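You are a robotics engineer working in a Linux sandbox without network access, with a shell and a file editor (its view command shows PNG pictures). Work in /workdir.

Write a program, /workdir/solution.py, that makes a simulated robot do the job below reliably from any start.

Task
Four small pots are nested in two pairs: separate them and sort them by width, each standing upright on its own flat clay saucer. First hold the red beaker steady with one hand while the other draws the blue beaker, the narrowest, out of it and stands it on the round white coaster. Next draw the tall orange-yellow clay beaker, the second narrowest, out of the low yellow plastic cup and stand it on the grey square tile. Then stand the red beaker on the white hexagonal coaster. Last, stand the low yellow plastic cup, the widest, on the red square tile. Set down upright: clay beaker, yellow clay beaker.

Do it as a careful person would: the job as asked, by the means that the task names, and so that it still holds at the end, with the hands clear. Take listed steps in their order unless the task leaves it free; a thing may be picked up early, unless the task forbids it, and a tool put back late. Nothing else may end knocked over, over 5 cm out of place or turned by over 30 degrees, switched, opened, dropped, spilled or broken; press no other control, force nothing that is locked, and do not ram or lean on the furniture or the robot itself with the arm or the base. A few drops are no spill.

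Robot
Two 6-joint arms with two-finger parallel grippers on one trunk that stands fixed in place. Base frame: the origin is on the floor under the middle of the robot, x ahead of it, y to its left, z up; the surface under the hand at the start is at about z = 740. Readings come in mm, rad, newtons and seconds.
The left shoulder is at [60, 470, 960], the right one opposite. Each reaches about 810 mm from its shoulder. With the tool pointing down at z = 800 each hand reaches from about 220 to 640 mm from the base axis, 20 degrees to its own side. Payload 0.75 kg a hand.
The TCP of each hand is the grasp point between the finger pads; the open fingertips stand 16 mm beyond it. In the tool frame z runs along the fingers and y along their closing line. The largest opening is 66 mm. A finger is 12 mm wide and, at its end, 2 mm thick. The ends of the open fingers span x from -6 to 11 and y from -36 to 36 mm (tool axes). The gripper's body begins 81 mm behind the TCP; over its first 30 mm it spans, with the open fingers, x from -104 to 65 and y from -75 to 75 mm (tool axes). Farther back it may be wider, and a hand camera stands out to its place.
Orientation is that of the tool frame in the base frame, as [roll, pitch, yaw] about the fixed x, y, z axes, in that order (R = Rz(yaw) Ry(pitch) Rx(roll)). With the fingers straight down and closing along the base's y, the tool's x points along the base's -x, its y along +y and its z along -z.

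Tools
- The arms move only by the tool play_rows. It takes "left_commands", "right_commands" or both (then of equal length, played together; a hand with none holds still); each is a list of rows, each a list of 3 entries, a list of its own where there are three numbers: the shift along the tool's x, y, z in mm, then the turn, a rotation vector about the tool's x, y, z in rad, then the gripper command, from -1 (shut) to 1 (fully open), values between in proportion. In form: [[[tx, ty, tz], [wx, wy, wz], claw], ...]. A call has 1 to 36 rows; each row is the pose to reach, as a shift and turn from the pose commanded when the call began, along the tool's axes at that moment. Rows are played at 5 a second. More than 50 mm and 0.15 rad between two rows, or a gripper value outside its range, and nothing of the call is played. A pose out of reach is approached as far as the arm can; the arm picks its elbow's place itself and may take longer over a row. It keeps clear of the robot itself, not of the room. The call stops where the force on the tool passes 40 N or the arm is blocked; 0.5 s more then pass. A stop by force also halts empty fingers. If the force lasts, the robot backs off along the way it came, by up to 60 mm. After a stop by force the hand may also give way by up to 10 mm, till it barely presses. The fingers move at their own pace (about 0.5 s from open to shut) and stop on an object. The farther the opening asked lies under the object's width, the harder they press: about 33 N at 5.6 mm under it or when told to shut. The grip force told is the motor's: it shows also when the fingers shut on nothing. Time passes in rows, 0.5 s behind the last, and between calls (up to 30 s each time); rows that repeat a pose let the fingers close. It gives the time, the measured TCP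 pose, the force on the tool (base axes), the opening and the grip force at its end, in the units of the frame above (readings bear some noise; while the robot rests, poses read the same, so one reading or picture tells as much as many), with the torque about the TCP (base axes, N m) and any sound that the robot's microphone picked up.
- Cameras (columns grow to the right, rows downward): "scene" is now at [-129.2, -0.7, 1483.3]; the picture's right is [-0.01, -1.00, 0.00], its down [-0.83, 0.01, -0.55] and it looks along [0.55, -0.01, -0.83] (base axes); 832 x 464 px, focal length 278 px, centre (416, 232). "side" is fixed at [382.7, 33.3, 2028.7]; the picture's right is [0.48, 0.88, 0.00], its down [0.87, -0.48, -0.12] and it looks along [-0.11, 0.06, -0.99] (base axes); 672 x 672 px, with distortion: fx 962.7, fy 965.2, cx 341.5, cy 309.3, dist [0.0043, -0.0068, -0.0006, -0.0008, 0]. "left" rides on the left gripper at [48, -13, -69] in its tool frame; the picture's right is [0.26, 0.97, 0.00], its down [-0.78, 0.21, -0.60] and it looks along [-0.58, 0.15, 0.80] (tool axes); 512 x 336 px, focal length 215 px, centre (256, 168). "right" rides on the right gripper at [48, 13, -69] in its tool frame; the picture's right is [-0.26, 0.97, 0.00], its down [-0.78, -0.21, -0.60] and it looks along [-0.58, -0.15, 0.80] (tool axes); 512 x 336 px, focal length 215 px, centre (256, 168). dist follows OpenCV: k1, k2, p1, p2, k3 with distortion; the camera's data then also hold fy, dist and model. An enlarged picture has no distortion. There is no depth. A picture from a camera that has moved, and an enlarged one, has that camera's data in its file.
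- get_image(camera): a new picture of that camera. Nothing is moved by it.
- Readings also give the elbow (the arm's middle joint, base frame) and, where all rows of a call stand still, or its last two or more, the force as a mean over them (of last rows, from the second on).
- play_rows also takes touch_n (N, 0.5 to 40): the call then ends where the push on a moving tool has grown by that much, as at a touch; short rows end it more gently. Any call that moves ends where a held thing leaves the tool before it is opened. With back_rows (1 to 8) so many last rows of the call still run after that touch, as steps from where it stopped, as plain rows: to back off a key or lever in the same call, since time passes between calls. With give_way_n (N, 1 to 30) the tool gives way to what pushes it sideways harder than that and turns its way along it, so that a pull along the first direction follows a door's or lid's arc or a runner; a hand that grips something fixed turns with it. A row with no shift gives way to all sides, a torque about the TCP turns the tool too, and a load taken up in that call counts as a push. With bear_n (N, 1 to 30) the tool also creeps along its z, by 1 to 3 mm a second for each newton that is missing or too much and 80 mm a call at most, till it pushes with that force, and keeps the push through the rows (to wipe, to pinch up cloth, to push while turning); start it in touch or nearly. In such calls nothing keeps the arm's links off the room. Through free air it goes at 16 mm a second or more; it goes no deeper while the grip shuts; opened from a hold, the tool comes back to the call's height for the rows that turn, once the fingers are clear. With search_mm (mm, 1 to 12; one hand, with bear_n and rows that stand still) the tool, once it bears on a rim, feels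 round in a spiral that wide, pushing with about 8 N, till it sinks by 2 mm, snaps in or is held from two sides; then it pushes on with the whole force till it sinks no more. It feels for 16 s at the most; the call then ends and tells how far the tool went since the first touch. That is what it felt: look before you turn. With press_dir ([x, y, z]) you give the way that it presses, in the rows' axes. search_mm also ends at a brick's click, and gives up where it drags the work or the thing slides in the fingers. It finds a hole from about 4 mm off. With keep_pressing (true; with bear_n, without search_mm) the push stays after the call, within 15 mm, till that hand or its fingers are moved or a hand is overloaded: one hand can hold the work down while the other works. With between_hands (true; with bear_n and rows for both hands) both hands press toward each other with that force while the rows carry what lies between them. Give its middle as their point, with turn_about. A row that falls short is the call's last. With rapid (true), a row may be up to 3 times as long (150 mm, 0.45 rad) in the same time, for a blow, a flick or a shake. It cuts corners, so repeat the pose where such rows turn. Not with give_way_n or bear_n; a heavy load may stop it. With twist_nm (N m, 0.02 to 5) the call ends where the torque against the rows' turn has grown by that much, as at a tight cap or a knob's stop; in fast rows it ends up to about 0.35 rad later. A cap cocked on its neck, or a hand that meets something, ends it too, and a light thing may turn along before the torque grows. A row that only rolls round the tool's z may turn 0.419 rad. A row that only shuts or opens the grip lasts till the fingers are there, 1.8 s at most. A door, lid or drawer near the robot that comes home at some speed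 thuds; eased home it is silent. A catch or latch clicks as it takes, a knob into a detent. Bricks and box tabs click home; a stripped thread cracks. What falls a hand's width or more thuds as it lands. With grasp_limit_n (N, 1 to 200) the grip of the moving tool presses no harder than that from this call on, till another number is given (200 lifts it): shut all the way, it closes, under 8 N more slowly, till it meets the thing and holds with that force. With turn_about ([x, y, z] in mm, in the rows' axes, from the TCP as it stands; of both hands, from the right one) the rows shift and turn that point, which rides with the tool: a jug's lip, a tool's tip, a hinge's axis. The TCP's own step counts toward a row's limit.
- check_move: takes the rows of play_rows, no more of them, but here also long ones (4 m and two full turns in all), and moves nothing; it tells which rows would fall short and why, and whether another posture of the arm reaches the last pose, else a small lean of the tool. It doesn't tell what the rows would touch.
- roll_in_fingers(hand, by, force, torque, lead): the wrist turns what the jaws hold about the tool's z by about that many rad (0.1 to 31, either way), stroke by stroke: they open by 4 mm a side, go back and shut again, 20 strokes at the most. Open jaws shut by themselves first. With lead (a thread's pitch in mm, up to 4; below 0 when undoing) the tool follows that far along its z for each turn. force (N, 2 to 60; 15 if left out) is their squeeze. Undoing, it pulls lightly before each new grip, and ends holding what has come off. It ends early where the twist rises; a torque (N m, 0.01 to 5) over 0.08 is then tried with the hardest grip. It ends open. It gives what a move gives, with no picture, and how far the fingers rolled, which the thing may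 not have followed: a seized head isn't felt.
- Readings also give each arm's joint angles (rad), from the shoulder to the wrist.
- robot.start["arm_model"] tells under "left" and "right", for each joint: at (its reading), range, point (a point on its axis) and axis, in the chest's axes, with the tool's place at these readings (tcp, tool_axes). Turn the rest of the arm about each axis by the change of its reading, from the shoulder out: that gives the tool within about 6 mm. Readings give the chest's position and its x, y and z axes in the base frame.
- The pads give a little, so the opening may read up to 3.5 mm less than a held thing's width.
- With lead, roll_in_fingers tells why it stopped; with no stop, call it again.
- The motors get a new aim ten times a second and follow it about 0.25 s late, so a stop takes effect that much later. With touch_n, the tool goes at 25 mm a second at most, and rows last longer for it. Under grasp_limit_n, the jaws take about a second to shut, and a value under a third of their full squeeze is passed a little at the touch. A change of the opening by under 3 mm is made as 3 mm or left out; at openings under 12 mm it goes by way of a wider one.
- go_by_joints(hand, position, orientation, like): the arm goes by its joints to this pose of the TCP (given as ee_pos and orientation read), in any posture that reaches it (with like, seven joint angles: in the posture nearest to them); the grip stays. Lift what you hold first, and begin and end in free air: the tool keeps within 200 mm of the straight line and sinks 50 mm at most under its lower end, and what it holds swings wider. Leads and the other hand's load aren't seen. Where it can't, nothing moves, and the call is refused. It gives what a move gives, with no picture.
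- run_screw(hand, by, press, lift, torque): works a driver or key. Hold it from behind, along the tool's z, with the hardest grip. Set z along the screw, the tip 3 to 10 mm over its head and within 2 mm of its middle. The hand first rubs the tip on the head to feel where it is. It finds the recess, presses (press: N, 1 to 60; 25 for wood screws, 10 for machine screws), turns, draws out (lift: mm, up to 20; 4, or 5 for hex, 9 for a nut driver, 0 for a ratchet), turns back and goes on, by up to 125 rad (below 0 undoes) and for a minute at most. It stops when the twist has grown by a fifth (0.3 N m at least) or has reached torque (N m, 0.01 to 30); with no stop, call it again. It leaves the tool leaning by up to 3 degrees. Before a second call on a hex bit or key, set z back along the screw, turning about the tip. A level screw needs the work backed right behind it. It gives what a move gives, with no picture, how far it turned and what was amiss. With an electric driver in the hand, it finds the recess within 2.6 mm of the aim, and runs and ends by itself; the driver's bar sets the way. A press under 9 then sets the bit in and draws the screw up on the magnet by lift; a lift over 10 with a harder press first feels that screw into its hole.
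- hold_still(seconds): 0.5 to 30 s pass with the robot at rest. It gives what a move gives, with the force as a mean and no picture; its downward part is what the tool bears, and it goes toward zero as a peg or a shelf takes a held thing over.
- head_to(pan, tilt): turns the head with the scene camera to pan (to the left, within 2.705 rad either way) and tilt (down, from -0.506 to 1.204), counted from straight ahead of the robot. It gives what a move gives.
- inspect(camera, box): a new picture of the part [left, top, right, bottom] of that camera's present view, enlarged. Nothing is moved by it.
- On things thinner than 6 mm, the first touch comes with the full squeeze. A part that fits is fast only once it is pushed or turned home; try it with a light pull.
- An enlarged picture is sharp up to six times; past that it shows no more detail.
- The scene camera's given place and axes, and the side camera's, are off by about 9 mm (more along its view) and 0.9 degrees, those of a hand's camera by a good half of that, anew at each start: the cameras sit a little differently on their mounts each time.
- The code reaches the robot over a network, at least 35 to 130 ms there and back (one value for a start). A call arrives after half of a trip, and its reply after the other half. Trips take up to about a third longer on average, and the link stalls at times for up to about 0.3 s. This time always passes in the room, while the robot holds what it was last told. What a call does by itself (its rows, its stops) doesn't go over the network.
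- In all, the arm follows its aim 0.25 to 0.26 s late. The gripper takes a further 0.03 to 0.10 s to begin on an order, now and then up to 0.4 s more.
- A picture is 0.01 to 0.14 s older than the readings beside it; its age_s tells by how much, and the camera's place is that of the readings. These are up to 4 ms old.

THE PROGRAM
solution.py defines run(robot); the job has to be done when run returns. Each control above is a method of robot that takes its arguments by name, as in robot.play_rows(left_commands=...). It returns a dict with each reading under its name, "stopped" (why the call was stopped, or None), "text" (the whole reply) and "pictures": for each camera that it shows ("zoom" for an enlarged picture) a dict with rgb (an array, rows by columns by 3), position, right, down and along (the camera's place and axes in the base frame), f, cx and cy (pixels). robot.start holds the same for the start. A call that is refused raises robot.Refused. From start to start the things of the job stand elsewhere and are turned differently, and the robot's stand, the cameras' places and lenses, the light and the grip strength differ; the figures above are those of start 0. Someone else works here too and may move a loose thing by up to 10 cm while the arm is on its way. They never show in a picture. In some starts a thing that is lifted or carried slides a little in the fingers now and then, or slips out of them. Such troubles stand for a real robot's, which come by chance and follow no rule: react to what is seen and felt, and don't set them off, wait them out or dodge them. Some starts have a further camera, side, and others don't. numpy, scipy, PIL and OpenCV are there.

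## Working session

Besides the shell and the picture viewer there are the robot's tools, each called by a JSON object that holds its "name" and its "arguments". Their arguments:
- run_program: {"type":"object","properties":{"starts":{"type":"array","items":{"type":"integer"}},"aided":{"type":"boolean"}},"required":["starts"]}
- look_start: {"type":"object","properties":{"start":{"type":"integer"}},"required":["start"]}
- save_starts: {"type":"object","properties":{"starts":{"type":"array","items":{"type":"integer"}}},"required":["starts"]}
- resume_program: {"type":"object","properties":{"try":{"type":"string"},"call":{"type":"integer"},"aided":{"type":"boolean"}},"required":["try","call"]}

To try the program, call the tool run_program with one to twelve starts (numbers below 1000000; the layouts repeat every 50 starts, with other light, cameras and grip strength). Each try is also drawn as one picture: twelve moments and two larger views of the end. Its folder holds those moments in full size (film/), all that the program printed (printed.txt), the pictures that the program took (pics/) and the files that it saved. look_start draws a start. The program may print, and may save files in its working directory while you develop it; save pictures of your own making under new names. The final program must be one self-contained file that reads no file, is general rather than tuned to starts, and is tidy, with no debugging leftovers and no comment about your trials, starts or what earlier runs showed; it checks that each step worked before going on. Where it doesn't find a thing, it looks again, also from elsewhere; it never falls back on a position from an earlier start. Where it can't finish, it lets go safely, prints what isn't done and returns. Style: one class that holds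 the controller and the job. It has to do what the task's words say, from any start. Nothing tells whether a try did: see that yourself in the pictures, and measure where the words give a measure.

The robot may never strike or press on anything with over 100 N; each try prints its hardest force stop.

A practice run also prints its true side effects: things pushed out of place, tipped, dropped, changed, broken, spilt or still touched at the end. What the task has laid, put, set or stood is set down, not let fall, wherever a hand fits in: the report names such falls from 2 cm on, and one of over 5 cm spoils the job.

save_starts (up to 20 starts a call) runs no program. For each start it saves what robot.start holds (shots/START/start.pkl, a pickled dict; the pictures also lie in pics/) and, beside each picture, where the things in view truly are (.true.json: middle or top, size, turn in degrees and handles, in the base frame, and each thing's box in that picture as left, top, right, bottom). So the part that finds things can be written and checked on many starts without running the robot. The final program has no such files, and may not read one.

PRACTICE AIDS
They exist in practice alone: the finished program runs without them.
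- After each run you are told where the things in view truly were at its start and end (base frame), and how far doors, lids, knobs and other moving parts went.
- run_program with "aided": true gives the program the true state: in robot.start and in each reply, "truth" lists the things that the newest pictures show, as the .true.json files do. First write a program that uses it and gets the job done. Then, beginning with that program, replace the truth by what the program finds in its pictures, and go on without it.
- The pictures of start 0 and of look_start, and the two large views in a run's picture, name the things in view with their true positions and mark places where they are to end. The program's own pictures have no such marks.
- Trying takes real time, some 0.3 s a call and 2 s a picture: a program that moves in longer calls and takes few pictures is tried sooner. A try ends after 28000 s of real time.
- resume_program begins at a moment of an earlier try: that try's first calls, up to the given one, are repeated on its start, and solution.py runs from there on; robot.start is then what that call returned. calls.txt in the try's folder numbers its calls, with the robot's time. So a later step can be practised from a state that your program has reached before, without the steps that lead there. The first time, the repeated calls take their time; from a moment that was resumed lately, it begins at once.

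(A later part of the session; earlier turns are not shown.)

{"name": "run_program", "arguments": {"starts": [2017,2019,2020,2024,2025,2026,2028,2030,2031,2032,2034,2035], "aided": true}}

```text
start 2017: the program ran to its end; ended at 340 s after 245 calls; force stops 0; side effects: none; picture: runs/029_start2017/film.png
truly, at the start (base frame, mm): red clay beaker middle [369.0, 90.0, 767.0], turned -90.0 degrees; blue clay beaker middle [370.0, 90.0, 781.0], turned -90.0 degrees; round clay coaster middle [421.0, 232.0, 743.0], turned -91.0 degrees; yellow clay beaker middle [370.0, -110.0, 775.0], turned -90.0 degrees; damp clay tile middle [497.0, -177.0, 743.0], turned 144.0 degrees; hexagonal clay coaster middle [363.0, 5.0, 743.0], turned 2.0 degrees; yellow slip cup middle [370.0, -110.0, 756.0], turned -90.0 degrees; red clay ornament middle [517.0, -16.0, 743.0], turned 78.0 degrees; dry clay vase middle [605.0, -70.0, 780.0], turned -90.0 degrees; wheel speed dial middle [645.0, 230.0, 794.0], turned to 0.0 degrees (shut 0.0, open 120.0); lump of soft clay middle [620.0, -315.0, 766.0]; ware board middle [645.0, 5.0, 744.0], turned -90.0 degrees
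truly, at the end (base frame, mm): red clay beaker middle [362.0, 6.0, 773.0], turned -79.0 degrees; blue clay beaker middle [422.0, 231.0, 782.0], turned -109.0 degrees; round clay coaster middle [421.0, 232.0, 743.0], turned -91.0 degrees; yellow clay beaker middle [497.0, -179.0, 778.0], turned -90.0 degrees; damp clay tile middle [497.0, -177.0, 743.0], turned 144.0 degrees; hexagonal clay coaster middle [363.0, 5.0, 743.0], turned 2.0 degrees; yellow slip cup middle [518.0, -15.0, 763.0], turned -149.0 degrees; red clay ornament middle [517.0, -16.0, 743.0], turned 78.0 degrees; kitchen scale tare button middle [584.0, 385.0, 759.0], slid to -0.0 (shut 0.0, open 2.0); lump of soft clay middle [620.0, -315.0, 766.0]; kitchen scale middle [670.0, 440.0, 749.0], turned -90.0 degrees; canvas board middle [645.0, -320.0, 746.0], turned -90.0 degrees; wheel speed dial middle [645.0, 230.0, 794.0], turned to 0.0 degrees (shut 0.0, open 120.0)
truly, parts that move: wheel speed dial turns from 0 (shut) to 120 (open) degrees: 0 at the start, 0 to 0 on the way, 0 at the end; kitchen scale tare button slides from 0 (shut) to 2 (open) mm: -0 at the start, -0 to -0 on the way, -0 at the end; wheel head turns from 0 (shut) to 180 (open) degrees: 0 at the start, 0 to 0 on the way, 0 at the end; top drawer slides from 0 (shut) to 304 (open) mm: 0 at the start, 0 to 0 on the way, 0 at the end

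start 2019: the program ran to its end; ended at 322 s after 219 calls; force stops 0; side effects: none; picture: runs/029_start2019/film.png
truly, at the start (base frame, mm): red clay beaker middle [319.0, 190.0, 767.0], turned -90.0 degrees; blue clay beaker middle [320.0, 190.0, 781.0], turned -90.0 degrees; round clay coaster middle [307.0, 284.0, 743.0], turned 52.0 degrees; yellow clay beaker middle [320.0, -10.0, 775.0], turned -90.0 degrees; damp clay tile middle [344.0, -167.0, 743.0], turned 30.0 degrees; hexagonal clay coaster middle [416.0, 91.0, 743.0], turned -57.0 degrees; yellow slip cup middle [320.0, -10.0, 756.0], turned -90.0 degrees; red clay ornament middle [299.0, 93.0, 743.0], turned -97.0 degrees; dry clay vase middle [555.0, 30.0, 780.0], turned -90.0 degrees; lump of soft clay middle [570.0, -215.0, 766.0]; wheel speed dial middle [595.0, 330.0, 794.0], turned to 0.0 degrees (shut 0.0, open 120.0); canvas board middle [595.0, -220.0, 746.0], turned -90.0 degrees; ware board middle [595.0, 105.0, 744.0], turned -90.0 degrees; unpainted clay star middle [648.0, 24.0, 752.0], turned -90.0 degrees; damp clay bowl middle [642.0, 100.0, 762.0], turned -90.0 degrees; wheel head middle [700.0, 330.0, 838.0], turned to 0.0 degrees (shut 0.0, open 180.0)
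truly, at the end (base frame, mm): red clay beaker middle [417.0, 90.0, 773.0], turned -99.0 degrees; blue clay beaker middle [309.0, 284.0, 782.0], turned -100.0 degrees; round clay coaster middle [307.0, 284.0, 743.0], turned 52.0 degrees; yellow clay beaker middle [344.0, -166.0, 778.0], turned -100.0 degrees; damp clay tile middle [344.0, -167.0, 743.0], turned 30.0 degrees; hexagonal clay coaster middle [416.0, 91.0, 743.0], turned -57.0 degrees; yellow slip cup middle [301.0, 93.0, 763.0], turned -120.0 degrees; red clay ornament middle [299.0, 93.0, 743.0], turned -97.0 degrees; kitchen scale tare button middle [534.0, 485.0, 759.0], slid to -0.0 (shut 0.0, open 2.0); wheel speed dial middle [595.0, 330.0, 794.0], turned to 0.0 degrees (shut 0.0, open 120.0); sanding sponge middle [593.0, -577.0, 753.0]; kitchen scale middle [620.0, 540.0, 749.0], turned -90.0 degrees; lump of soft clay middle [570.0, -215.0, 766.0]; wheel head middle [700.0, 330.0, 838.0], turned to 0.0 degrees (shut 0.0, open 180.0); mini pottery wheel middle [670.0, 330.0, 787.0], turned -90.0 degrees; canvas board middle [595.0, -220.0, 746.0], turned -90.0 degrees
truly, parts that move: wheel speed dial turns from 0 (shut) to 120 (open) degrees: 0 at the start, 0 to 0 on the way, 0 at the end; wheel head turns from 0 (shut) to 180 (open) degrees: 0 at the start, 0 to 0 on the way, 0 at the end; kitchen scale tare button slides from 0 (shut) to 2 (open) mm: -0 at the start, -0 to -0 on the way, -0 at the end; top drawer slides from 0 (shut) to 304 (open) mm: 0 at the start, 0 to 0 on the way, 0 at the end

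start 2020: the program ran to its end; ended at 381 s after 268 calls; force stops 0; side effects: none; picture: runs/029_start2020/film.png
truly, at the start (base frame, mm): red clay beaker middle [319.0, 140.0, 767.0], turned -90.0 degrees; blue clay beaker middle [320.0, 139.0, 781.0], turned -90.0 degrees; round clay coaster middle [471.0, 233.0, 743.0], turned -98.0 degrees; yellow clay beaker middle [320.0, -60.0, 775.0], turned -90.0 degrees; damp clay tile middle [369.0, -152.0, 743.0], turned 61.0 degrees; hexagonal clay coaster middle [414.0, 69.0, 743.0], turned -2.0 degrees; yellow slip cup middle [320.0, -60.0, 756.0], turned -90.0 degrees; red clay ornament middle [409.0, -21.0, 743.0], turned -47.0 degrees; dry clay vase middle [555.0, -20.0, 780.0], turned -90.0 degrees; lump of soft clay middle [570.0, -266.0, 766.0]; ware board middle [595.0, 55.0, 744.0], turned -90.0 degrees; canvas board middle [595.0, -270.0, 746.0], turned -90.0 degrees; wheel speed dial middle [595.0, 280.0, 794.0], turned to 0.0 degrees (shut 0.0, open 120.0); unpainted clay star middle [648.0, -26.0, 752.0], turned -90.0 degrees; damp clay bowl middle [642.0, 50.0, 762.0], turned -90.0 degrees; clay roller middle [655.0, -270.0, 765.0], turned -90.0 degrees
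truly, at the end (base frame, mm): red clay beaker middle [412.0, 70.0, 773.0], turned -100.0 degrees; blue clay beaker middle [472.0, 232.0, 782.0], turned -60.0 degrees; round clay coaster middle [471.0, 233.0, 743.0], turned -98.0 degrees; yellow clay beaker middle [367.0, -153.0, 778.0], turned -100.0 degrees; damp clay tile middle [369.0, -152.0, 743.0], turned 61.0 degrees; hexagonal clay coaster middle [414.0, 69.0, 743.0], turned -2.0 degrees; yellow slip cup middle [411.0, -24.0, 763.0], turned -79.0 degrees; red clay ornament middle [409.0, -21.0, 743.0], turned -46.0 degrees; kitchen scale tare button middle [534.0, 435.0, 759.0], slid to -0.0 (shut 0.0, open 2.0); wheel speed dial middle [595.0, 280.0, 794.0], turned to 0.0 degrees (shut 0.0, open 120.0); lump of soft clay middle [570.0, -266.0, 766.0]; kitchen scale middle [620.0, 490.0, 749.0], turned -90.0 degrees; canvas board middle [595.0, -270.0, 746.0], turned -90.0 degrees; sanding sponge middle [592.0, -628.0, 753.0]; clay roller middle [655.0, -270.0, 765.0], turned -90.0 degrees; wheel head middle [700.0, 280.0, 838.0], turned to 0.0 degrees (shut 0.0, open 180.0)
truly, parts that move: wheel speed dial turns from 0 (shut) to 120 (open) degrees: 0 at the start, 0 to 0 on the way, 0 at the end; wheel head turns from 0 (shut) to 180 (open) degrees: 0 at the start, 0 to 0 on the way, 0 at the end; kitchen scale tare button slides from 0 (shut) to 2 (open) mm: -0 at the start, -0 to -0 on the way, -0 at the end; top drawer slides from 0 (shut) to 304 (open) mm: 0 at the start, 0 to 0 on the way, 0 at the end
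the red beaker is no longer where it was

start 2024: the program ran to its end; ended at 319 s after 222 calls; force stops 0; side effects: none; picture: runs/029_start2024/film.png
truly, at the start (base frame, mm): red clay beaker middle [319.0, 90.0, 767.0], turned -90.0 degrees; blue clay beaker middle [320.0, 89.0, 781.0], turned -90.0 degrees; round clay coaster middle [313.0, 193.0, 743.0], turned 3.0 degrees; yellow clay beaker middle [320.0, -110.0, 775.0], turned -90.0 degrees; damp clay tile middle [448.0, -276.0, 743.0], turned -59.0 degrees; hexagonal clay coaster middle [443.0, -50.0, 743.0], turned 105.0 degrees; yellow slip cup middle [320.0, -110.0, 756.0], turned -90.0 degrees; red clay ornament middle [321.0, -16.0, 743.0], turned -115.0 degrees; lump of soft clay middle [570.0, -316.0, 766.0]; dry clay vase middle [555.0, -70.0, 780.0], turned -90.0 degrees; wheel speed dial middle [595.0, 230.0, 794.0], turned to 0.0 degrees (shut 0.0, open 120.0); canvas board middle [595.0, -320.0, 746.0], turned -90.0 degrees; clay roller middle [655.0, -320.0, 765.0], turned -90.0 degrees; damp clay cup middle [640.0, 85.0, 774.0], turned -90.0 degrees; ware board middle [595.0, 5.0, 744.0], turned -90.0 degrees; unpainted clay star middle [648.0, -76.0, 752.0], turned -90.0 degrees
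truly, at the end (base frame, mm): red clay beaker middle [445.0, -48.0, 773.0], turned -119.0 degrees; blue clay beaker middle [312.0, 192.0, 782.0], turned -110.0 degrees; round clay coaster middle [313.0, 193.0, 743.0], turned 4.0 degrees; yellow clay beaker middle [447.0, -277.0, 778.0], turned -120.0 degrees; damp clay tile middle [448.0, -276.0, 743.0], turned -59.0 degrees; hexagonal clay coaster middle [443.0, -50.0, 743.0], turned 105.0 degrees; yellow slip cup middle [320.0, -17.0, 763.0], turned -80.0 degrees; red clay ornament middle [321.0, -16.0, 743.0], turned -115.0 degrees; kitchen scale tare button middle [534.0, 385.0, 759.0], slid to -0.0 (shut 0.0, open 2.0); lump of soft clay middle [570.0, -316.0, 766.0]; canvas board middle [595.0, -320.0, 746.0], turned -90.0 degrees; kitchen scale middle [620.0, 440.0, 749.0], turned -90.0 degrees; wheel speed dial middle [595.0, 230.0, 794.0], turned to 0.0 degrees (shut 0.0, open 120.0); clay roller middle [655.0, -320.0, 765.0], turned -90.0 degrees; sanding sponge middle [592.0, -678.0, 753.0]; wheel head middle [700.0, 230.0, 838.0], turned to 0.0 degrees (shut 0.0, open 180.0)
truly, parts that move: wheel speed dial turns from 0 (shut) to 120 (open) degrees: 0 at the start, 0 to 0 on the way, 0 at the end; wheel head turns from 0 (shut) to 180 (open) degrees: 0 at the start, 0 to 0 on the way, 0 at the end; kitchen scale tare button slides from 0 (shut) to 2 (open) mm: -0 at the start, -0 to -0 on the way, -0 at the end; top drawer slides from 0 (shut) to 304 (open) mm: 0 at the start, 0 to 0 on the way, 0 at the end

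start 2025: the program ran to its end; ended at 366 s after 254 calls; force stops 0; side effects: none; picture: runs/029_start2025/film.png
truly, at the start (base frame, mm): red clay beaker middle [319.0, 90.0, 767.0], turned -90.0 degrees; blue clay beaker middle [320.0, 90.0, 781.0], turned -90.0 degrees; round clay coaster middle [381.0, 243.0, 743.0], turned -77.0 degrees; yellow clay beaker middle [320.0, -110.0, 775.0], turned -90.0 degrees; damp clay tile middle [288.0, -200.0, 743.0], turned -160.0 degrees; hexagonal clay coaster middle [450.0, 43.0, 743.0], turned 106.0 degrees; yellow slip cup middle [320.0, -110.0, 756.0], turned -90.0 degrees; red clay ornament middle [313.0, -5.0, 743.0], turned 69.0 degrees; dry clay vase middle [555.0, -70.0, 780.0], turned -90.0 degrees; wheel speed dial middle [595.0, 230.0, 794.0], turned to 0.0 degrees (shut 0.0, open 120.0); lump of soft clay middle [570.0, -315.0, 766.0]; damp clay cup middle [640.0, 85.0, 774.0], turned -90.0 degrees; ware board middle [595.0, 5.0, 744.0], turned -90.0 degrees; kitchen scale tare button middle [534.0, 385.0, 759.0], slid to -0.0 (shut 0.0, open 2.0); damp clay bowl middle [642.0, 0.0, 762.0], turned -90.0 degrees; wheel head middle [700.0, 230.0, 838.0], turned to 0.0 degrees (shut 0.0, open 180.0)
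truly, at the end (base frame, mm): red clay beaker middle [449.0, 43.0, 773.0], turned -91.0 degrees; blue clay beaker middle [383.0, 243.0, 782.0], turned -101.0 degrees; round clay coaster middle [381.0, 243.0, 743.0], turned -77.0 degrees; yellow clay beaker middle [288.0, -199.0, 778.0], turned -100.0 degrees; damp clay tile middle [288.0, -200.0, 743.0], turned -160.0 degrees; hexagonal clay coaster middle [450.0, 43.0, 743.0], turned 106.0 degrees; yellow slip cup middle [314.0, -6.0, 763.0], turned -110.0 degrees; red clay ornament middle [313.0, -5.0, 743.0], turned 69.0 degrees; kitchen scale tare button middle [534.0, 385.0, 759.0], slid to -0.0 (shut 0.0, open 2.0); lump of soft clay middle [570.0, -315.0, 766.0]; canvas board middle [595.0, -320.0, 746.0], turned -90.0 degrees; kitchen scale middle [620.0, 440.0, 749.0], turned -90.0 degrees; wheel speed dial middle [595.0, 230.0, 794.0], turned to 0.0 degrees (shut 0.0, open 120.0); clay roller middle [655.0, -320.0, 765.0], turned -90.0 degrees; sanding sponge middle [593.0, -677.0, 753.0]
truly, parts that move: wheel speed dial turns from 0 (shut) to 120 (open) degrees: 0 at the start, 0 to 0 on the way, 0 at the end; kitchen scale tare button slides from 0 (shut) to 2 (open) mm: -0 at the start, -0 to -0 on the way, -0 at the end; wheel head turns from 0 (shut) to 180 (open) degrees: 0 at the start, 0 to 0 on the way, 0 at the end; top drawer slides from 0 (shut) to 304 (open) mm: 0 at the start, 0 to 0 on the way, 0 at the end
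the red beaker is no longer where it was

start 2026: the program ran to its end; ended at 335 s after 242 calls; force stops 0; side effects: none; picture: runs/029_start2026/film.png
truly, at the start (base frame, mm): red clay beaker middle [319.0, 140.0, 767.0], turned -90.0 degrees; blue clay beaker middle [320.0, 140.0, 781.0], turned -90.0 degrees; round clay coaster middle [455.0, 330.0, 743.0], turned 122.0 degrees; yellow clay beaker middle [320.0, -60.0, 775.0], turned -90.0 degrees; damp clay tile middle [418.0, -207.0, 743.0], turned 57.0 degrees; hexagonal clay coaster middle [406.0, 164.0, 743.0], turned -96.0 degrees; yellow slip cup middle [320.0, -60.0, 756.0], turned -90.0 degrees; red clay ornament middle [464.0, -49.0, 743.0], turned -36.0 degrees; wheel speed dial middle [595.0, 280.0, 794.0], turned to 0.0 degrees (shut 0.0, open 120.0); kitchen scale tare button middle [534.0, 435.0, 759.0], slid to -0.0 (shut 0.0, open 2.0); wheel head middle [700.0, 280.0, 838.0], turned to 0.0 degrees (shut 0.0, open 180.0); damp clay cup middle [640.0, 135.0, 774.0], turned -90.0 degrees; dry clay vase middle [555.0, -20.0, 780.0], turned -90.0 degrees; mini pottery wheel middle [670.0, 280.0, 787.0], turned -90.0 degrees; ware board middle [595.0, 55.0, 744.0], turned -90.0 degrees
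truly, at the end (base frame, mm): red clay beaker middle [408.0, 163.0, 773.0], turned -75.0 degrees; blue clay beaker middle [456.0, 328.0, 782.0], turned -70.0 degrees; round clay coaster middle [455.0, 330.0, 743.0], turned 122.0 degrees; yellow clay beaker middle [417.0, -209.0, 778.0], turned -104.0 degrees; damp clay tile middle [418.0, -207.0, 743.0], turned 57.0 degrees; hexagonal clay coaster middle [406.0, 164.0, 743.0], turned -96.0 degrees; yellow slip cup middle [466.0, -48.0, 763.0], turned -90.0 degrees; red clay ornament middle [464.0, -49.0, 743.0], turned -36.0 degrees; kitchen scale tare button middle [534.0, 435.0, 759.0], slid to -0.0 (shut 0.0, open 2.0); wheel speed dial middle [595.0, 280.0, 794.0], turned to 0.0 degrees (shut 0.0, open 120.0); lump of soft clay middle [570.0, -265.0, 766.0]; kitchen scale middle [620.0, 490.0, 749.0], turned -90.0 degrees; canvas board middle [595.0, -270.0, 746.0], turned -90.0 degrees; sanding sponge middle [593.0, -627.0, 753.0]; wheel head middle [700.0, 280.0, 838.0], turned to 0.0 degrees (shut 0.0, open 180.0); clay roller middle [655.0, -270.0, 765.0], turned -90.0 degrees
truly, parts that move: wheel speed dial turns from 0 (shut) to 120 (open) degrees: 0 at the start, 0 to 0 on the way, 0 at the end; kitchen scale tare button slides from 0 (shut) to 2 (open) mm: -0 at the start, -0 to -0 on the way, -0 at the end; wheel head turns from 0 (shut) to 180 (open) degrees: 0 at the start, 0 to 0 on the way, 0 at the end; top drawer slides from 0 (shut) to 304 (open) mm: 0 at the start, 0 to 0 on the way, 0 at the end

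start 2028: the program ran to its end; ended at 312 s after 225 calls; force stops 0; side effects: none; picture: runs/029_start2028/film.png
truly, at the start (base frame, mm): red clay beaker middle [319.0, 140.0, 767.0], turned -90.0 degrees; blue clay beaker middle [320.0, 139.0, 781.0], turned -90.0 degrees; round clay coaster middle [332.0, 265.0, 743.0], turned 100.0 degrees; yellow clay beaker middle [320.0, -60.0, 775.0], turned -90.0 degrees; damp clay tile middle [472.0, -107.0, 743.0], turned -93.0 degrees; hexagonal clay coaster middle [418.0, 155.0, 743.0], turned 17.0 degrees; yellow slip cup middle [320.0, -60.0, 756.0], turned -90.0 degrees; red clay ornament middle [465.0, -13.0, 743.0], turned 165.0 degrees; dry clay vase middle [555.0, -20.0, 780.0], turned -90.0 degrees; wheel speed dial middle [595.0, 280.0, 794.0], turned to 0.0 degrees (shut 0.0, open 120.0)
truly, at the end (base frame, mm): red clay beaker middle [417.0, 156.0, 773.0], turned -91.0 degrees; blue clay beaker middle [332.0, 264.0, 782.0], turned -111.0 degrees; round clay coaster middle [332.0, 265.0, 743.0], turned 100.0 degrees; yellow clay beaker middle [470.0, -108.0, 778.0], turned -90.0 degrees; damp clay tile middle [472.0, -107.0, 743.0], turned -93.0 degrees; hexagonal clay coaster middle [418.0, 155.0, 743.0], turned 17.0 degrees; yellow slip cup middle [466.0, -15.0, 763.0], turned -29.0 degrees; red clay ornament middle [465.0, -13.0, 743.0], turned 165.0 degrees; kitchen scale tare button middle [534.0, 435.0, 759.0], slid to -0.0 (shut 0.0, open 2.0); wheel speed dial middle [595.0, 280.0, 794.0], turned to 0.0 degrees (shut 0.0, open 120.0); lump of soft clay middle [570.0, -266.0, 766.0]; kitchen scale middle [620.0, 490.0, 749.0], turned -90.0 degrees; canvas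 board middle [595.0, -270.0, 746.0], turned -90.0 degrees; sanding sponge middle [592.0, -628.0, 753.0]; wheel head middle [700.0, 280.0, 838.0], turned to 0.0 degrees (shut 0.0, open 180.0); clay roller middle [655.0, -270.0, 765.0], turned -90.0 degrees
truly, parts that move: wheel speed dial turns from 0 (shut) to 120 (open) degrees: 0 at the start, 0 to 0 on the way, 0 at the end; wheel head turns from 0 (shut) to 180 (open) degrees: 0 at the start, 0 to 0 on the way, 0 at the end; kitchen scale tare button slides from 0 (shut) to 2 (open) mm: -0 at the start, -0 to -0 on the way, -0 at the end

start 2030: the program ran to its end; ended at 361 s after 251 calls; force stops 0; side effects: none; picture: runs/029_start2030/film.png
truly, at the start (base frame, mm): red clay beaker middle [269.0, 140.0, 767.0], turned -90.0 degrees; blue clay beaker middle [270.0, 139.0, 781.0], turned -90.0 degrees; round clay coaster middle [283.0, 226.0, 743.0], turned -95.0 degrees; yellow clay beaker middle [270.0, -60.0, 775.0], turned -90.0 degrees; damp clay tile middle [285.0, -202.0, 743.0], turned 94.0 degrees; hexagonal clay coaster middle [410.0, 133.0, 743.0], turned 157.0 degrees; yellow slip cup middle [270.0, -60.0, 756.0], turned -90.0 degrees; red clay ornament middle [369.0, -24.0, 743.0], turned 4.0 degrees; dry clay vase middle [505.0, -20.0, 780.0], turned -90.0 degrees; lump of soft clay middle [520.0, -266.0, 766.0]; canvas board middle [545.0, -270.0, 746.0], turned -90.0 degrees; unpainted clay star middle [598.0, -26.0, 752.0], turned -90.0 degrees; ware board middle [545.0, 55.0, 744.0], turned -90.0 degrees; wheel speed dial middle [545.0, 280.0, 794.0], turned to 0.0 degrees (shut 0.0, open 120.0); clay roller middle [605.0, -270.0, 765.0], turned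 -90.0 degrees; damp clay bowl middle [592.0, 50.0, 762.0], turned -90.0 degrees
truly, at the end (base frame, mm): red clay beaker middle [410.0, 132.0, 773.0], turned -11.0 degrees; blue clay beaker middle [285.0, 226.0, 782.0], turned -109.0 degrees; round clay coaster middle [283.0, 226.0, 743.0], turned -95.0 degrees; yellow clay beaker middle [283.0, -201.0, 778.0], turned -100.0 degrees; damp clay tile middle [285.0, -202.0, 743.0], turned 94.0 degrees; hexagonal clay coaster middle [410.0, 133.0, 743.0], turned 157.0 degrees; yellow slip cup middle [371.0, -26.0, 763.0], turned -40.0 degrees; red clay ornament middle [369.0, -24.0, 743.0], turned 5.0 degrees; kitchen scale tare button middle [484.0, 435.0, 759.0], slid to -0.0 (shut 0.0, open 2.0); wheel speed dial middle [545.0, 280.0, 794.0], turned to 0.0 degrees (shut 0.0, open 120.0); lump of soft clay middle [520.0, -266.0, 766.0]; kitchen scale middle [570.0, 490.0, 749.0], turned -90.0 degrees; canvas board middle [545.0, -270.0, 746.0], turned -90.0 degrees; sanding sponge middle [542.0, -628.0, 753.0]; clay roller middle [605.0, -270.0, 765.0], turned -90.0 degrees; wheel head middle [650.0, 280.0, 838.0], turned to 0.0 degrees (shut 0.0, open 180.0)
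truly, parts that move: wheel speed dial turns from 0 (shut) to 120 (open) degrees: 0 at the start, 0 to 0 on the way, 0 at the end; kitchen scale tare button slides from 0 (shut) to 2 (open) mm: -0 at the start, -0 to -0 on the way, -0 at the end; wheel head turns from 0 (shut) to 180 (open) degrees: 0 at the start, 0 to 0 on the way, 0 at the end
the red beaker is no longer where it was

start 2031: the program ran to its end; ended at 316 s after 225 calls; force stops 0; side effects: none; picture: runs/029_start2031/film.png
truly, at the start (base frame, mm): red clay beaker middle [319.0, 140.0, 767.0], turned -90.0 degrees; blue clay beaker middle [320.0, 139.0, 781.0], turned -90.0 degrees; round clay coaster middle [389.0, 303.0, 743.0], turned -91.0 degrees; yellow clay beaker middle [320.0, -60.0, 775.0], turned -90.0 degrees; damp clay tile middle [325.0, -159.0, 743.0], turned -18.0 degrees; hexagonal clay coaster middle [466.0, 112.0, 743.0], turned 109.0 degrees; yellow slip cup middle [320.0, -60.0, 756.0], turned -90.0 degrees; red clay ornament middle [287.0, 49.0, 743.0], turned -140.0 degrees; wheel speed dial middle [595.0, 280.0, 794.0], turned to 0.0 degrees (shut 0.0, open 120.0); damp clay cup middle [640.0, 135.0, 774.0], turned -90.0 degrees; wheel head middle [700.0, 280.0, 838.0], turned to 0.0 degrees (shut 0.0, open 180.0); dry clay vase middle [555.0, -20.0, 780.0], turned -90.0 degrees; ware board middle [595.0, 55.0, 744.0], turned -90.0 degrees; mini pottery wheel middle [670.0, 280.0, 787.0], turned -90.0 degrees; damp clay bowl middle [642.0, 50.0, 762.0], turned -90.0 degrees
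truly, at the end (base frame, mm): red clay beaker middle [463.0, 112.0, 773.0], turned -100.0 degrees; blue clay beaker middle [388.0, 302.0, 782.0], turned -102.0 degrees; round clay coaster middle [389.0, 303.0, 743.0], turned -91.0 degrees; yellow clay beaker middle [326.0, -158.0, 778.0], turned -103.0 degrees; damp clay tile middle [325.0, -159.0, 743.0], turned -18.0 degrees; hexagonal clay coaster middle [466.0, 112.0, 743.0], turned 109.0 degrees; yellow slip cup middle [286.0, 47.0, 763.0], turned -90.0 degrees; red clay ornament middle [287.0, 49.0, 743.0], turned -140.0 degrees; kitchen scale tare button middle [534.0, 435.0, 759.0], slid to -0.0 (shut 0.0, open 2.0); wheel speed dial middle [595.0, 280.0, 794.0], turned to 0.0 degrees (shut 0.0, open 120.0); lump of soft clay middle [570.0, -266.0, 766.0]; kitchen scale middle [620.0, 490.0, 749.0], turned -90.0 degrees; canvas board middle [595.0, -270.0, 746.0], turned -90.0 degrees; sanding sponge middle [592.0, -628.0, 753.0]; clay roller middle [655.0, -270.0, 765.0], turned -90.0 degrees; wheel head middle [700.0, 280.0, 838.0], turned to 0.0 degrees (shut 0.0, open 180.0)
truly, parts that move: wheel speed dial turns from 0 (shut) to 120 (open) degrees: 0 at the start, 0 to 0 on the way, 0 at the end; wheel head turns from 0 (shut) to 180 (open) degrees: 0 at the start, 0 to 0 on the way, 0 at the end; kitchen scale tare button slides from 0 (shut) to 2 (open) mm: -0 at the start, -0 to -0 on the way, -0 at the end; top drawer slides from 0 (shut) to 304 (open) mm: 0 at the start, 0 to 0 on the way, 0 at the end

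start 2032: the program ran to its end; ended at 367 s after 261 calls; force stops 0; side effects: none; picture: runs/029_start2032/film.png
truly, at the start (base frame, mm): red clay beaker middle [319.0, 190.0, 767.0], turned -90.0 degrees; blue clay beaker middle [320.0, 189.0, 781.0], turned -90.0 degrees; round clay coaster middle [487.0, 332.0, 743.0], turned -89.0 degrees; yellow clay beaker middle [320.0, -10.0, 775.0], turned -90.0 degrees; damp clay tile middle [374.0, -206.0, 743.0], turned -10.0 degrees; hexagonal clay coaster middle [455.0, 172.0, 743.0], turned -98.0 degrees; yellow slip cup middle [320.0, -10.0, 756.0], turned -90.0 degrees; red clay ornament middle [277.0, 66.0, 743.0], turned -89.0 degrees; dry clay vase middle [555.0, 30.0, 780.0], turned -90.0 degrees; wheel speed dial middle [595.0, 330.0, 794.0], turned to 0.0 degrees (shut 0.0, open 120.0); lump of soft clay middle [570.0, -216.0, 766.0]; canvas board middle [595.0, -220.0, 746.0], turned -90.0 degrees; kitchen scale tare button middle [534.0, 485.0, 759.0], slid to -0.0 (shut 0.0, open 2.0); wheel head middle [700.0, 330.0, 838.0], turned to 0.0 degrees (shut 0.0, open 180.0); unpainted clay star middle [648.0, 24.0, 752.0], turned -90.0 degrees; ware board middle [595.0, 105.0, 744.0], turned -90.0 degrees
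truly, at the end (base frame, mm): red clay beaker middle [454.0, 170.0, 773.0], turned -100.0 degrees; blue clay beaker middle [485.0, 332.0, 782.0], turned -48.0 degrees; round clay coaster middle [487.0, 332.0, 743.0], turned -89.0 degrees; yellow clay beaker middle [372.0, -205.0, 778.0], turned -109.0 degrees; damp clay tile middle [374.0, -206.0, 743.0], turned -10.0 degrees; hexagonal clay coaster middle [455.0, 172.0, 743.0], turned -98.0 degrees; yellow slip cup middle [277.0, 67.0, 763.0], turned -83.0 degrees; red clay ornament middle [277.0, 66.0, 743.0], turned -89.0 degrees; kitchen scale tare button middle [534.0, 485.0, 759.0], slid to -0.0 (shut 0.0, open 2.0); wheel speed dial middle [595.0, 330.0, 794.0], turned to 0.0 degrees (shut 0.0, open 120.0); sanding sponge middle [592.0, -578.0, 753.0]; lump of soft clay middle [570.0, -216.0, 766.0]; kitchen scale middle [620.0, 540.0, 749.0], turned -90.0 degrees; wheel head middle [700.0, 330.0, 838.0], turned to 0.0 degrees (shut 0.0, open 180.0); mini pottery wheel middle [670.0, 330.0, 787.0], turned -90.0 degrees; canvas board middle [595.0, -220.0, 746.0], turned -90.0 degrees
truly, parts that move: wheel speed dial turns from 0 (shut) to 120 (open) degrees: 0 at the start, 0 to 0 on the way, 0 at the end; kitchen scale tare button slides from 0 (shut) to 2 (open) mm: -0 at the start, -0 to -0 on the way, -0 at the end; wheel head turns from 0 (shut) to 180 (open) degrees: 0 at the start, 0 to 0 on the way, 0 at the end; top drawer slides from 0 (shut) to 304 (open) mm: 0 at the start, 0 to 0 on the way, 0 at the end
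opped: stopped in row 6 (right hand): the held thing left the tool; the commanded pose is now the measured one

start 2034: the program ran to its end; ended at 327 s after 237 calls; force stops 0; side effects: none; picture: runs/029_start2034/film.png
truly, at the start (base frame, mm): red clay beaker middle [369.0, 140.0, 767.0], turned -90.0 degrees; blue clay beaker middle [370.0, 139.0, 781.0], turned -90.0 degrees; round clay coaster middle [377.0, 268.0, 743.0], turned -96.0 degrees; yellow clay beaker middle [370.0, -60.0, 775.0], turned -90.0 degrees; damp clay tile middle [443.0, -242.0, 743.0], turned -4.0 degrees; hexagonal clay coaster middle [489.0, 192.0, 743.0], turned 166.0 degrees; yellow slip cup middle [370.0, -60.0, 756.0], turned -90.0 degrees; red clay ornament middle [500.0, -2.0, 743.0], turned -113.0 degrees; wheel speed dial middle [645.0, 280.0, 794.0], turned to 0.0 degrees (shut 0.0, open 120.0); kitchen scale tare button middle [584.0, 435.0, 759.0], slid to -0.0 (shut 0.0, open 2.0); dry clay vase middle [605.0, -20.0, 780.0], turned -90.0 degrees; damp clay cup middle [690.0, 135.0, 774.0], turned -90.0 degrees; ware board middle [645.0, 55.0, 744.0], turned -90.0 degrees; wheel head middle [750.0, 280.0, 838.0], turned to 0.0 degrees (shut 0.0, open 180.0); mini pottery wheel middle [720.0, 280.0, 787.0], turned -90.0 degrees; damp clay bowl middle [692.0, 50.0, 762.0], turned -90.0 degrees
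truly, at the end (base frame, mm): red clay beaker middle [487.0, 191.0, 773.0], turned -93.0 degrees; blue clay beaker middle [375.0, 268.0, 782.0], turned -111.0 degrees; round clay coaster middle [377.0, 268.0, 743.0], turned -96.0 degrees; yellow clay beaker middle [440.0, -241.0, 778.0], turned -108.0 degrees; damp clay tile middle [443.0, -242.0, 743.0], turned -4.0 degrees; hexagonal clay coaster middle [489.0, 192.0, 743.0], turned 166.0 degrees; yellow slip cup middle [503.0, -3.0, 763.0], turned -130.0 degrees; red clay ornament middle [500.0, -2.0, 743.0], turned -113.0 degrees; kitchen scale tare button middle [584.0, 435.0, 759.0], slid to -0.0 (shut 0.0, open 2.0); wheel speed dial middle [645.0, 280.0, 794.0], turned to 0.0 degrees (shut 0.0, open 120.0); lump of soft clay middle [620.0, -266.0, 766.0]; kitchen scale middle [670.0, 490.0, 749.0], turned -90.0 degrees; canvas board middle [645.0, -270.0, 746.0], turned -90.0 degrees; sanding sponge middle [642.0, -628.0, 753.0]
truly, parts that move: wheel speed dial turns from 0 (shut) to 120 (open) degrees: 0 at the start, 0 to 0 on the way, 0 at the end; kitchen scale tare button slides from 0 (shut) to 2 (open) mm: -0 at the start, -0 to -0 on the way, -0 at the end; wheel head turns from 0 (shut) to 180 (open) degrees: 0 at the start, 0 to 0 on the way, 0 at the end; top drawer slides from 0 (shut) to 304 (open) mm: 0 at the start, 0 to 0 on the way, 0 at the end

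start 2035: the program ran to its end; ended at 434 s after 303 calls; force stops 0; side effects: none; picture: runs/029_start2035/film.png
truly, at the start (base frame, mm): red clay beaker middle [319.0, 140.0, 767.0], turned -90.0 degrees; blue clay beaker middle [320.0, 139.0, 781.0], turned -90.0 degrees; round clay coaster middle [468.0, 302.0, 743.0], turned 115.0 degrees; yellow clay beaker middle [320.0, -60.0, 775.0], turned -90.0 degrees; damp clay tile middle [355.0, -215.0, 743.0], turned -122.0 degrees; hexagonal clay coaster middle [442.0, 99.0, 743.0], turned -111.0 degrees; yellow slip cup middle [320.0, -60.0, 756.0], turned -90.0 degrees; red clay ornament middle [447.0, -44.0, 743.0], turned 112.0 degrees; dry clay vase middle [555.0, -20.0, 780.0], turned -90.0 degrees; wheel speed dial middle [595.0, 280.0, 794.0], turned to 0.0 degrees (shut 0.0, open 120.0)
truly, at the end (base frame, mm): red clay beaker middle [442.0, 98.0, 773.0], turned -102.0 degrees; blue clay beaker middle [467.0, 301.0, 782.0], turned -75.0 degrees; round clay coaster middle [468.0, 302.0, 743.0], turned 115.0 degrees; yellow clay beaker middle [355.0, -216.0, 778.0], turned -107.0 degrees; damp clay tile middle [355.0, -215.0, 743.0], turned -122.0 degrees; hexagonal clay coaster middle [442.0, 99.0, 743.0], turned -111.0 degrees; yellow slip cup middle [449.0, -44.0, 763.0], turned -94.0 degrees; red clay ornament middle [447.0, -44.0, 743.0], turned 112.0 degrees; kitchen scale tare button middle [534.0, 435.0, 759.0], slid to -0.0 (shut 0.0, open 2.0); wheel speed dial middle [595.0, 280.0, 794.0], turned to 0.0 degrees (shut 0.0, open 120.0); lump of soft clay middle [570.0, -266.0, 766.0]; kitchen scale middle [620.0, 490.0, 749.0], turned -90.0 degrees; canvas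 board middle [595.0, -270.0, 746.0], turned -90.0 degrees; sanding sponge middle [592.0, -628.0, 753.0]; wheel head middle [700.0, 280.0, 838.0], turned to 0.0 degrees (shut 0.0, open 180.0); mini pottery wheel middle [670.0, 280.0, 787.0], turned -90.0 degrees
truly, parts that move: wheel speed dial turns from 0 (shut) to 120 (open) degrees: 0 at the start, 0 to 0 on the way, 0 at the end; kitchen scale tare button slides from 0 (shut) to 2 (open) mm: -0 at the start, -0 to -0 on the way, -0 at the end; wheel head turns from 0 (shut) to 180 (open) degrees: 0 at the start, 0 to 0 on the way, 0 at the end; top drawer slides from 0 (shut) to 304 (open) mm: 0 at the start, 0 to 0 on the way, 0 at the end
topped: stopped in row 9 (left hand): the held thing left the tool; the commanded pose is now the measured one
```

```bash
cd /workdir && python3 summ.py 029
```

```text
029_start2017 245 off 1 2 1 1 nomatch 1 sup [0.86 0.88] settle6 0
029_start2019 219 off 2 1 1 2 nomatch 1 sup [0.83 0.83] settle6 0
029_start2020 268 off 1 2 2 4 nomatch 5 sup [0.71 0.76] settle6 3
      150:red moved [76. 43.  0.]
      [153 234s] PRINT the red beaker is no longer where it was
029_start2024 222 off 1 1 3 1 nomatch 7 sup [0.84 0.85] settle6 0
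029_start2025 254 off 2 1 1 1 nomatch 3 sup [0.76 0.79] settle6 2
      157:red moved [ 54. -18.   0.]
      [160 247s] PRINT the red beaker is no longer where it was
029_start2026 242 off 2 2 2 2 nomatch 5 sup [0.74 0.82] settle6 1
029_start2028 225 off 1 2 1 2 nomatch 7 sup [0.85 0.88] settle6 1
029_start2030 251 off 2 2 1 3 nomatch 5 sup [0.83 0.84] settle6 0
      152:red moved [ 18. -99.   0.]
      [156 237s] PRINT the red beaker is no longer where it was
029_start2031 225 off 1 1 3 2 nomatch 2 sup [0.21 0.76] settle6 0
029_start2032 261 off 2 2 2 1 nomatch 3 sup [0.79 0.85] settle6 1
      127:STOP stopped in row 6 (right hand): the held thing left the tool; the comma
      [127 197s] PRINT the right arm was stopped: stopped in row 6 (right hand): the held thing left the tool; the commanded p
029_start2034 237 off 2 3 2 3 nomatch 4 sup [0.69 0.77] settle6 0
029_start2035 303 off 1 1 1 2 nomatch 6 sup [0.78 0.79] settle6 2
      75:STOP stopped in row 9 (left hand): the held thing left the tool; the comman
      [75 125s] PRINT the left arm was stopped: stopped in row 9 (left hand): the held thing left the tool; the commanded pose
```

```bash
cd /workdir; cp sorter.py solution.py && python3 -c "import solution; print(solution.run)" && cmp sorter.py solution.py && grep -n -i "truth\|open(\|pickle\|debug\|start [0-9]\|trial\|run 0" solution.py; python3 -m pyflakes solution.py 2>&1 | head; wc -l solution.py
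```

```text
<function run at 0x7fa129de1620>
python3.13: No module named pyflakes
1385 solution.py
```

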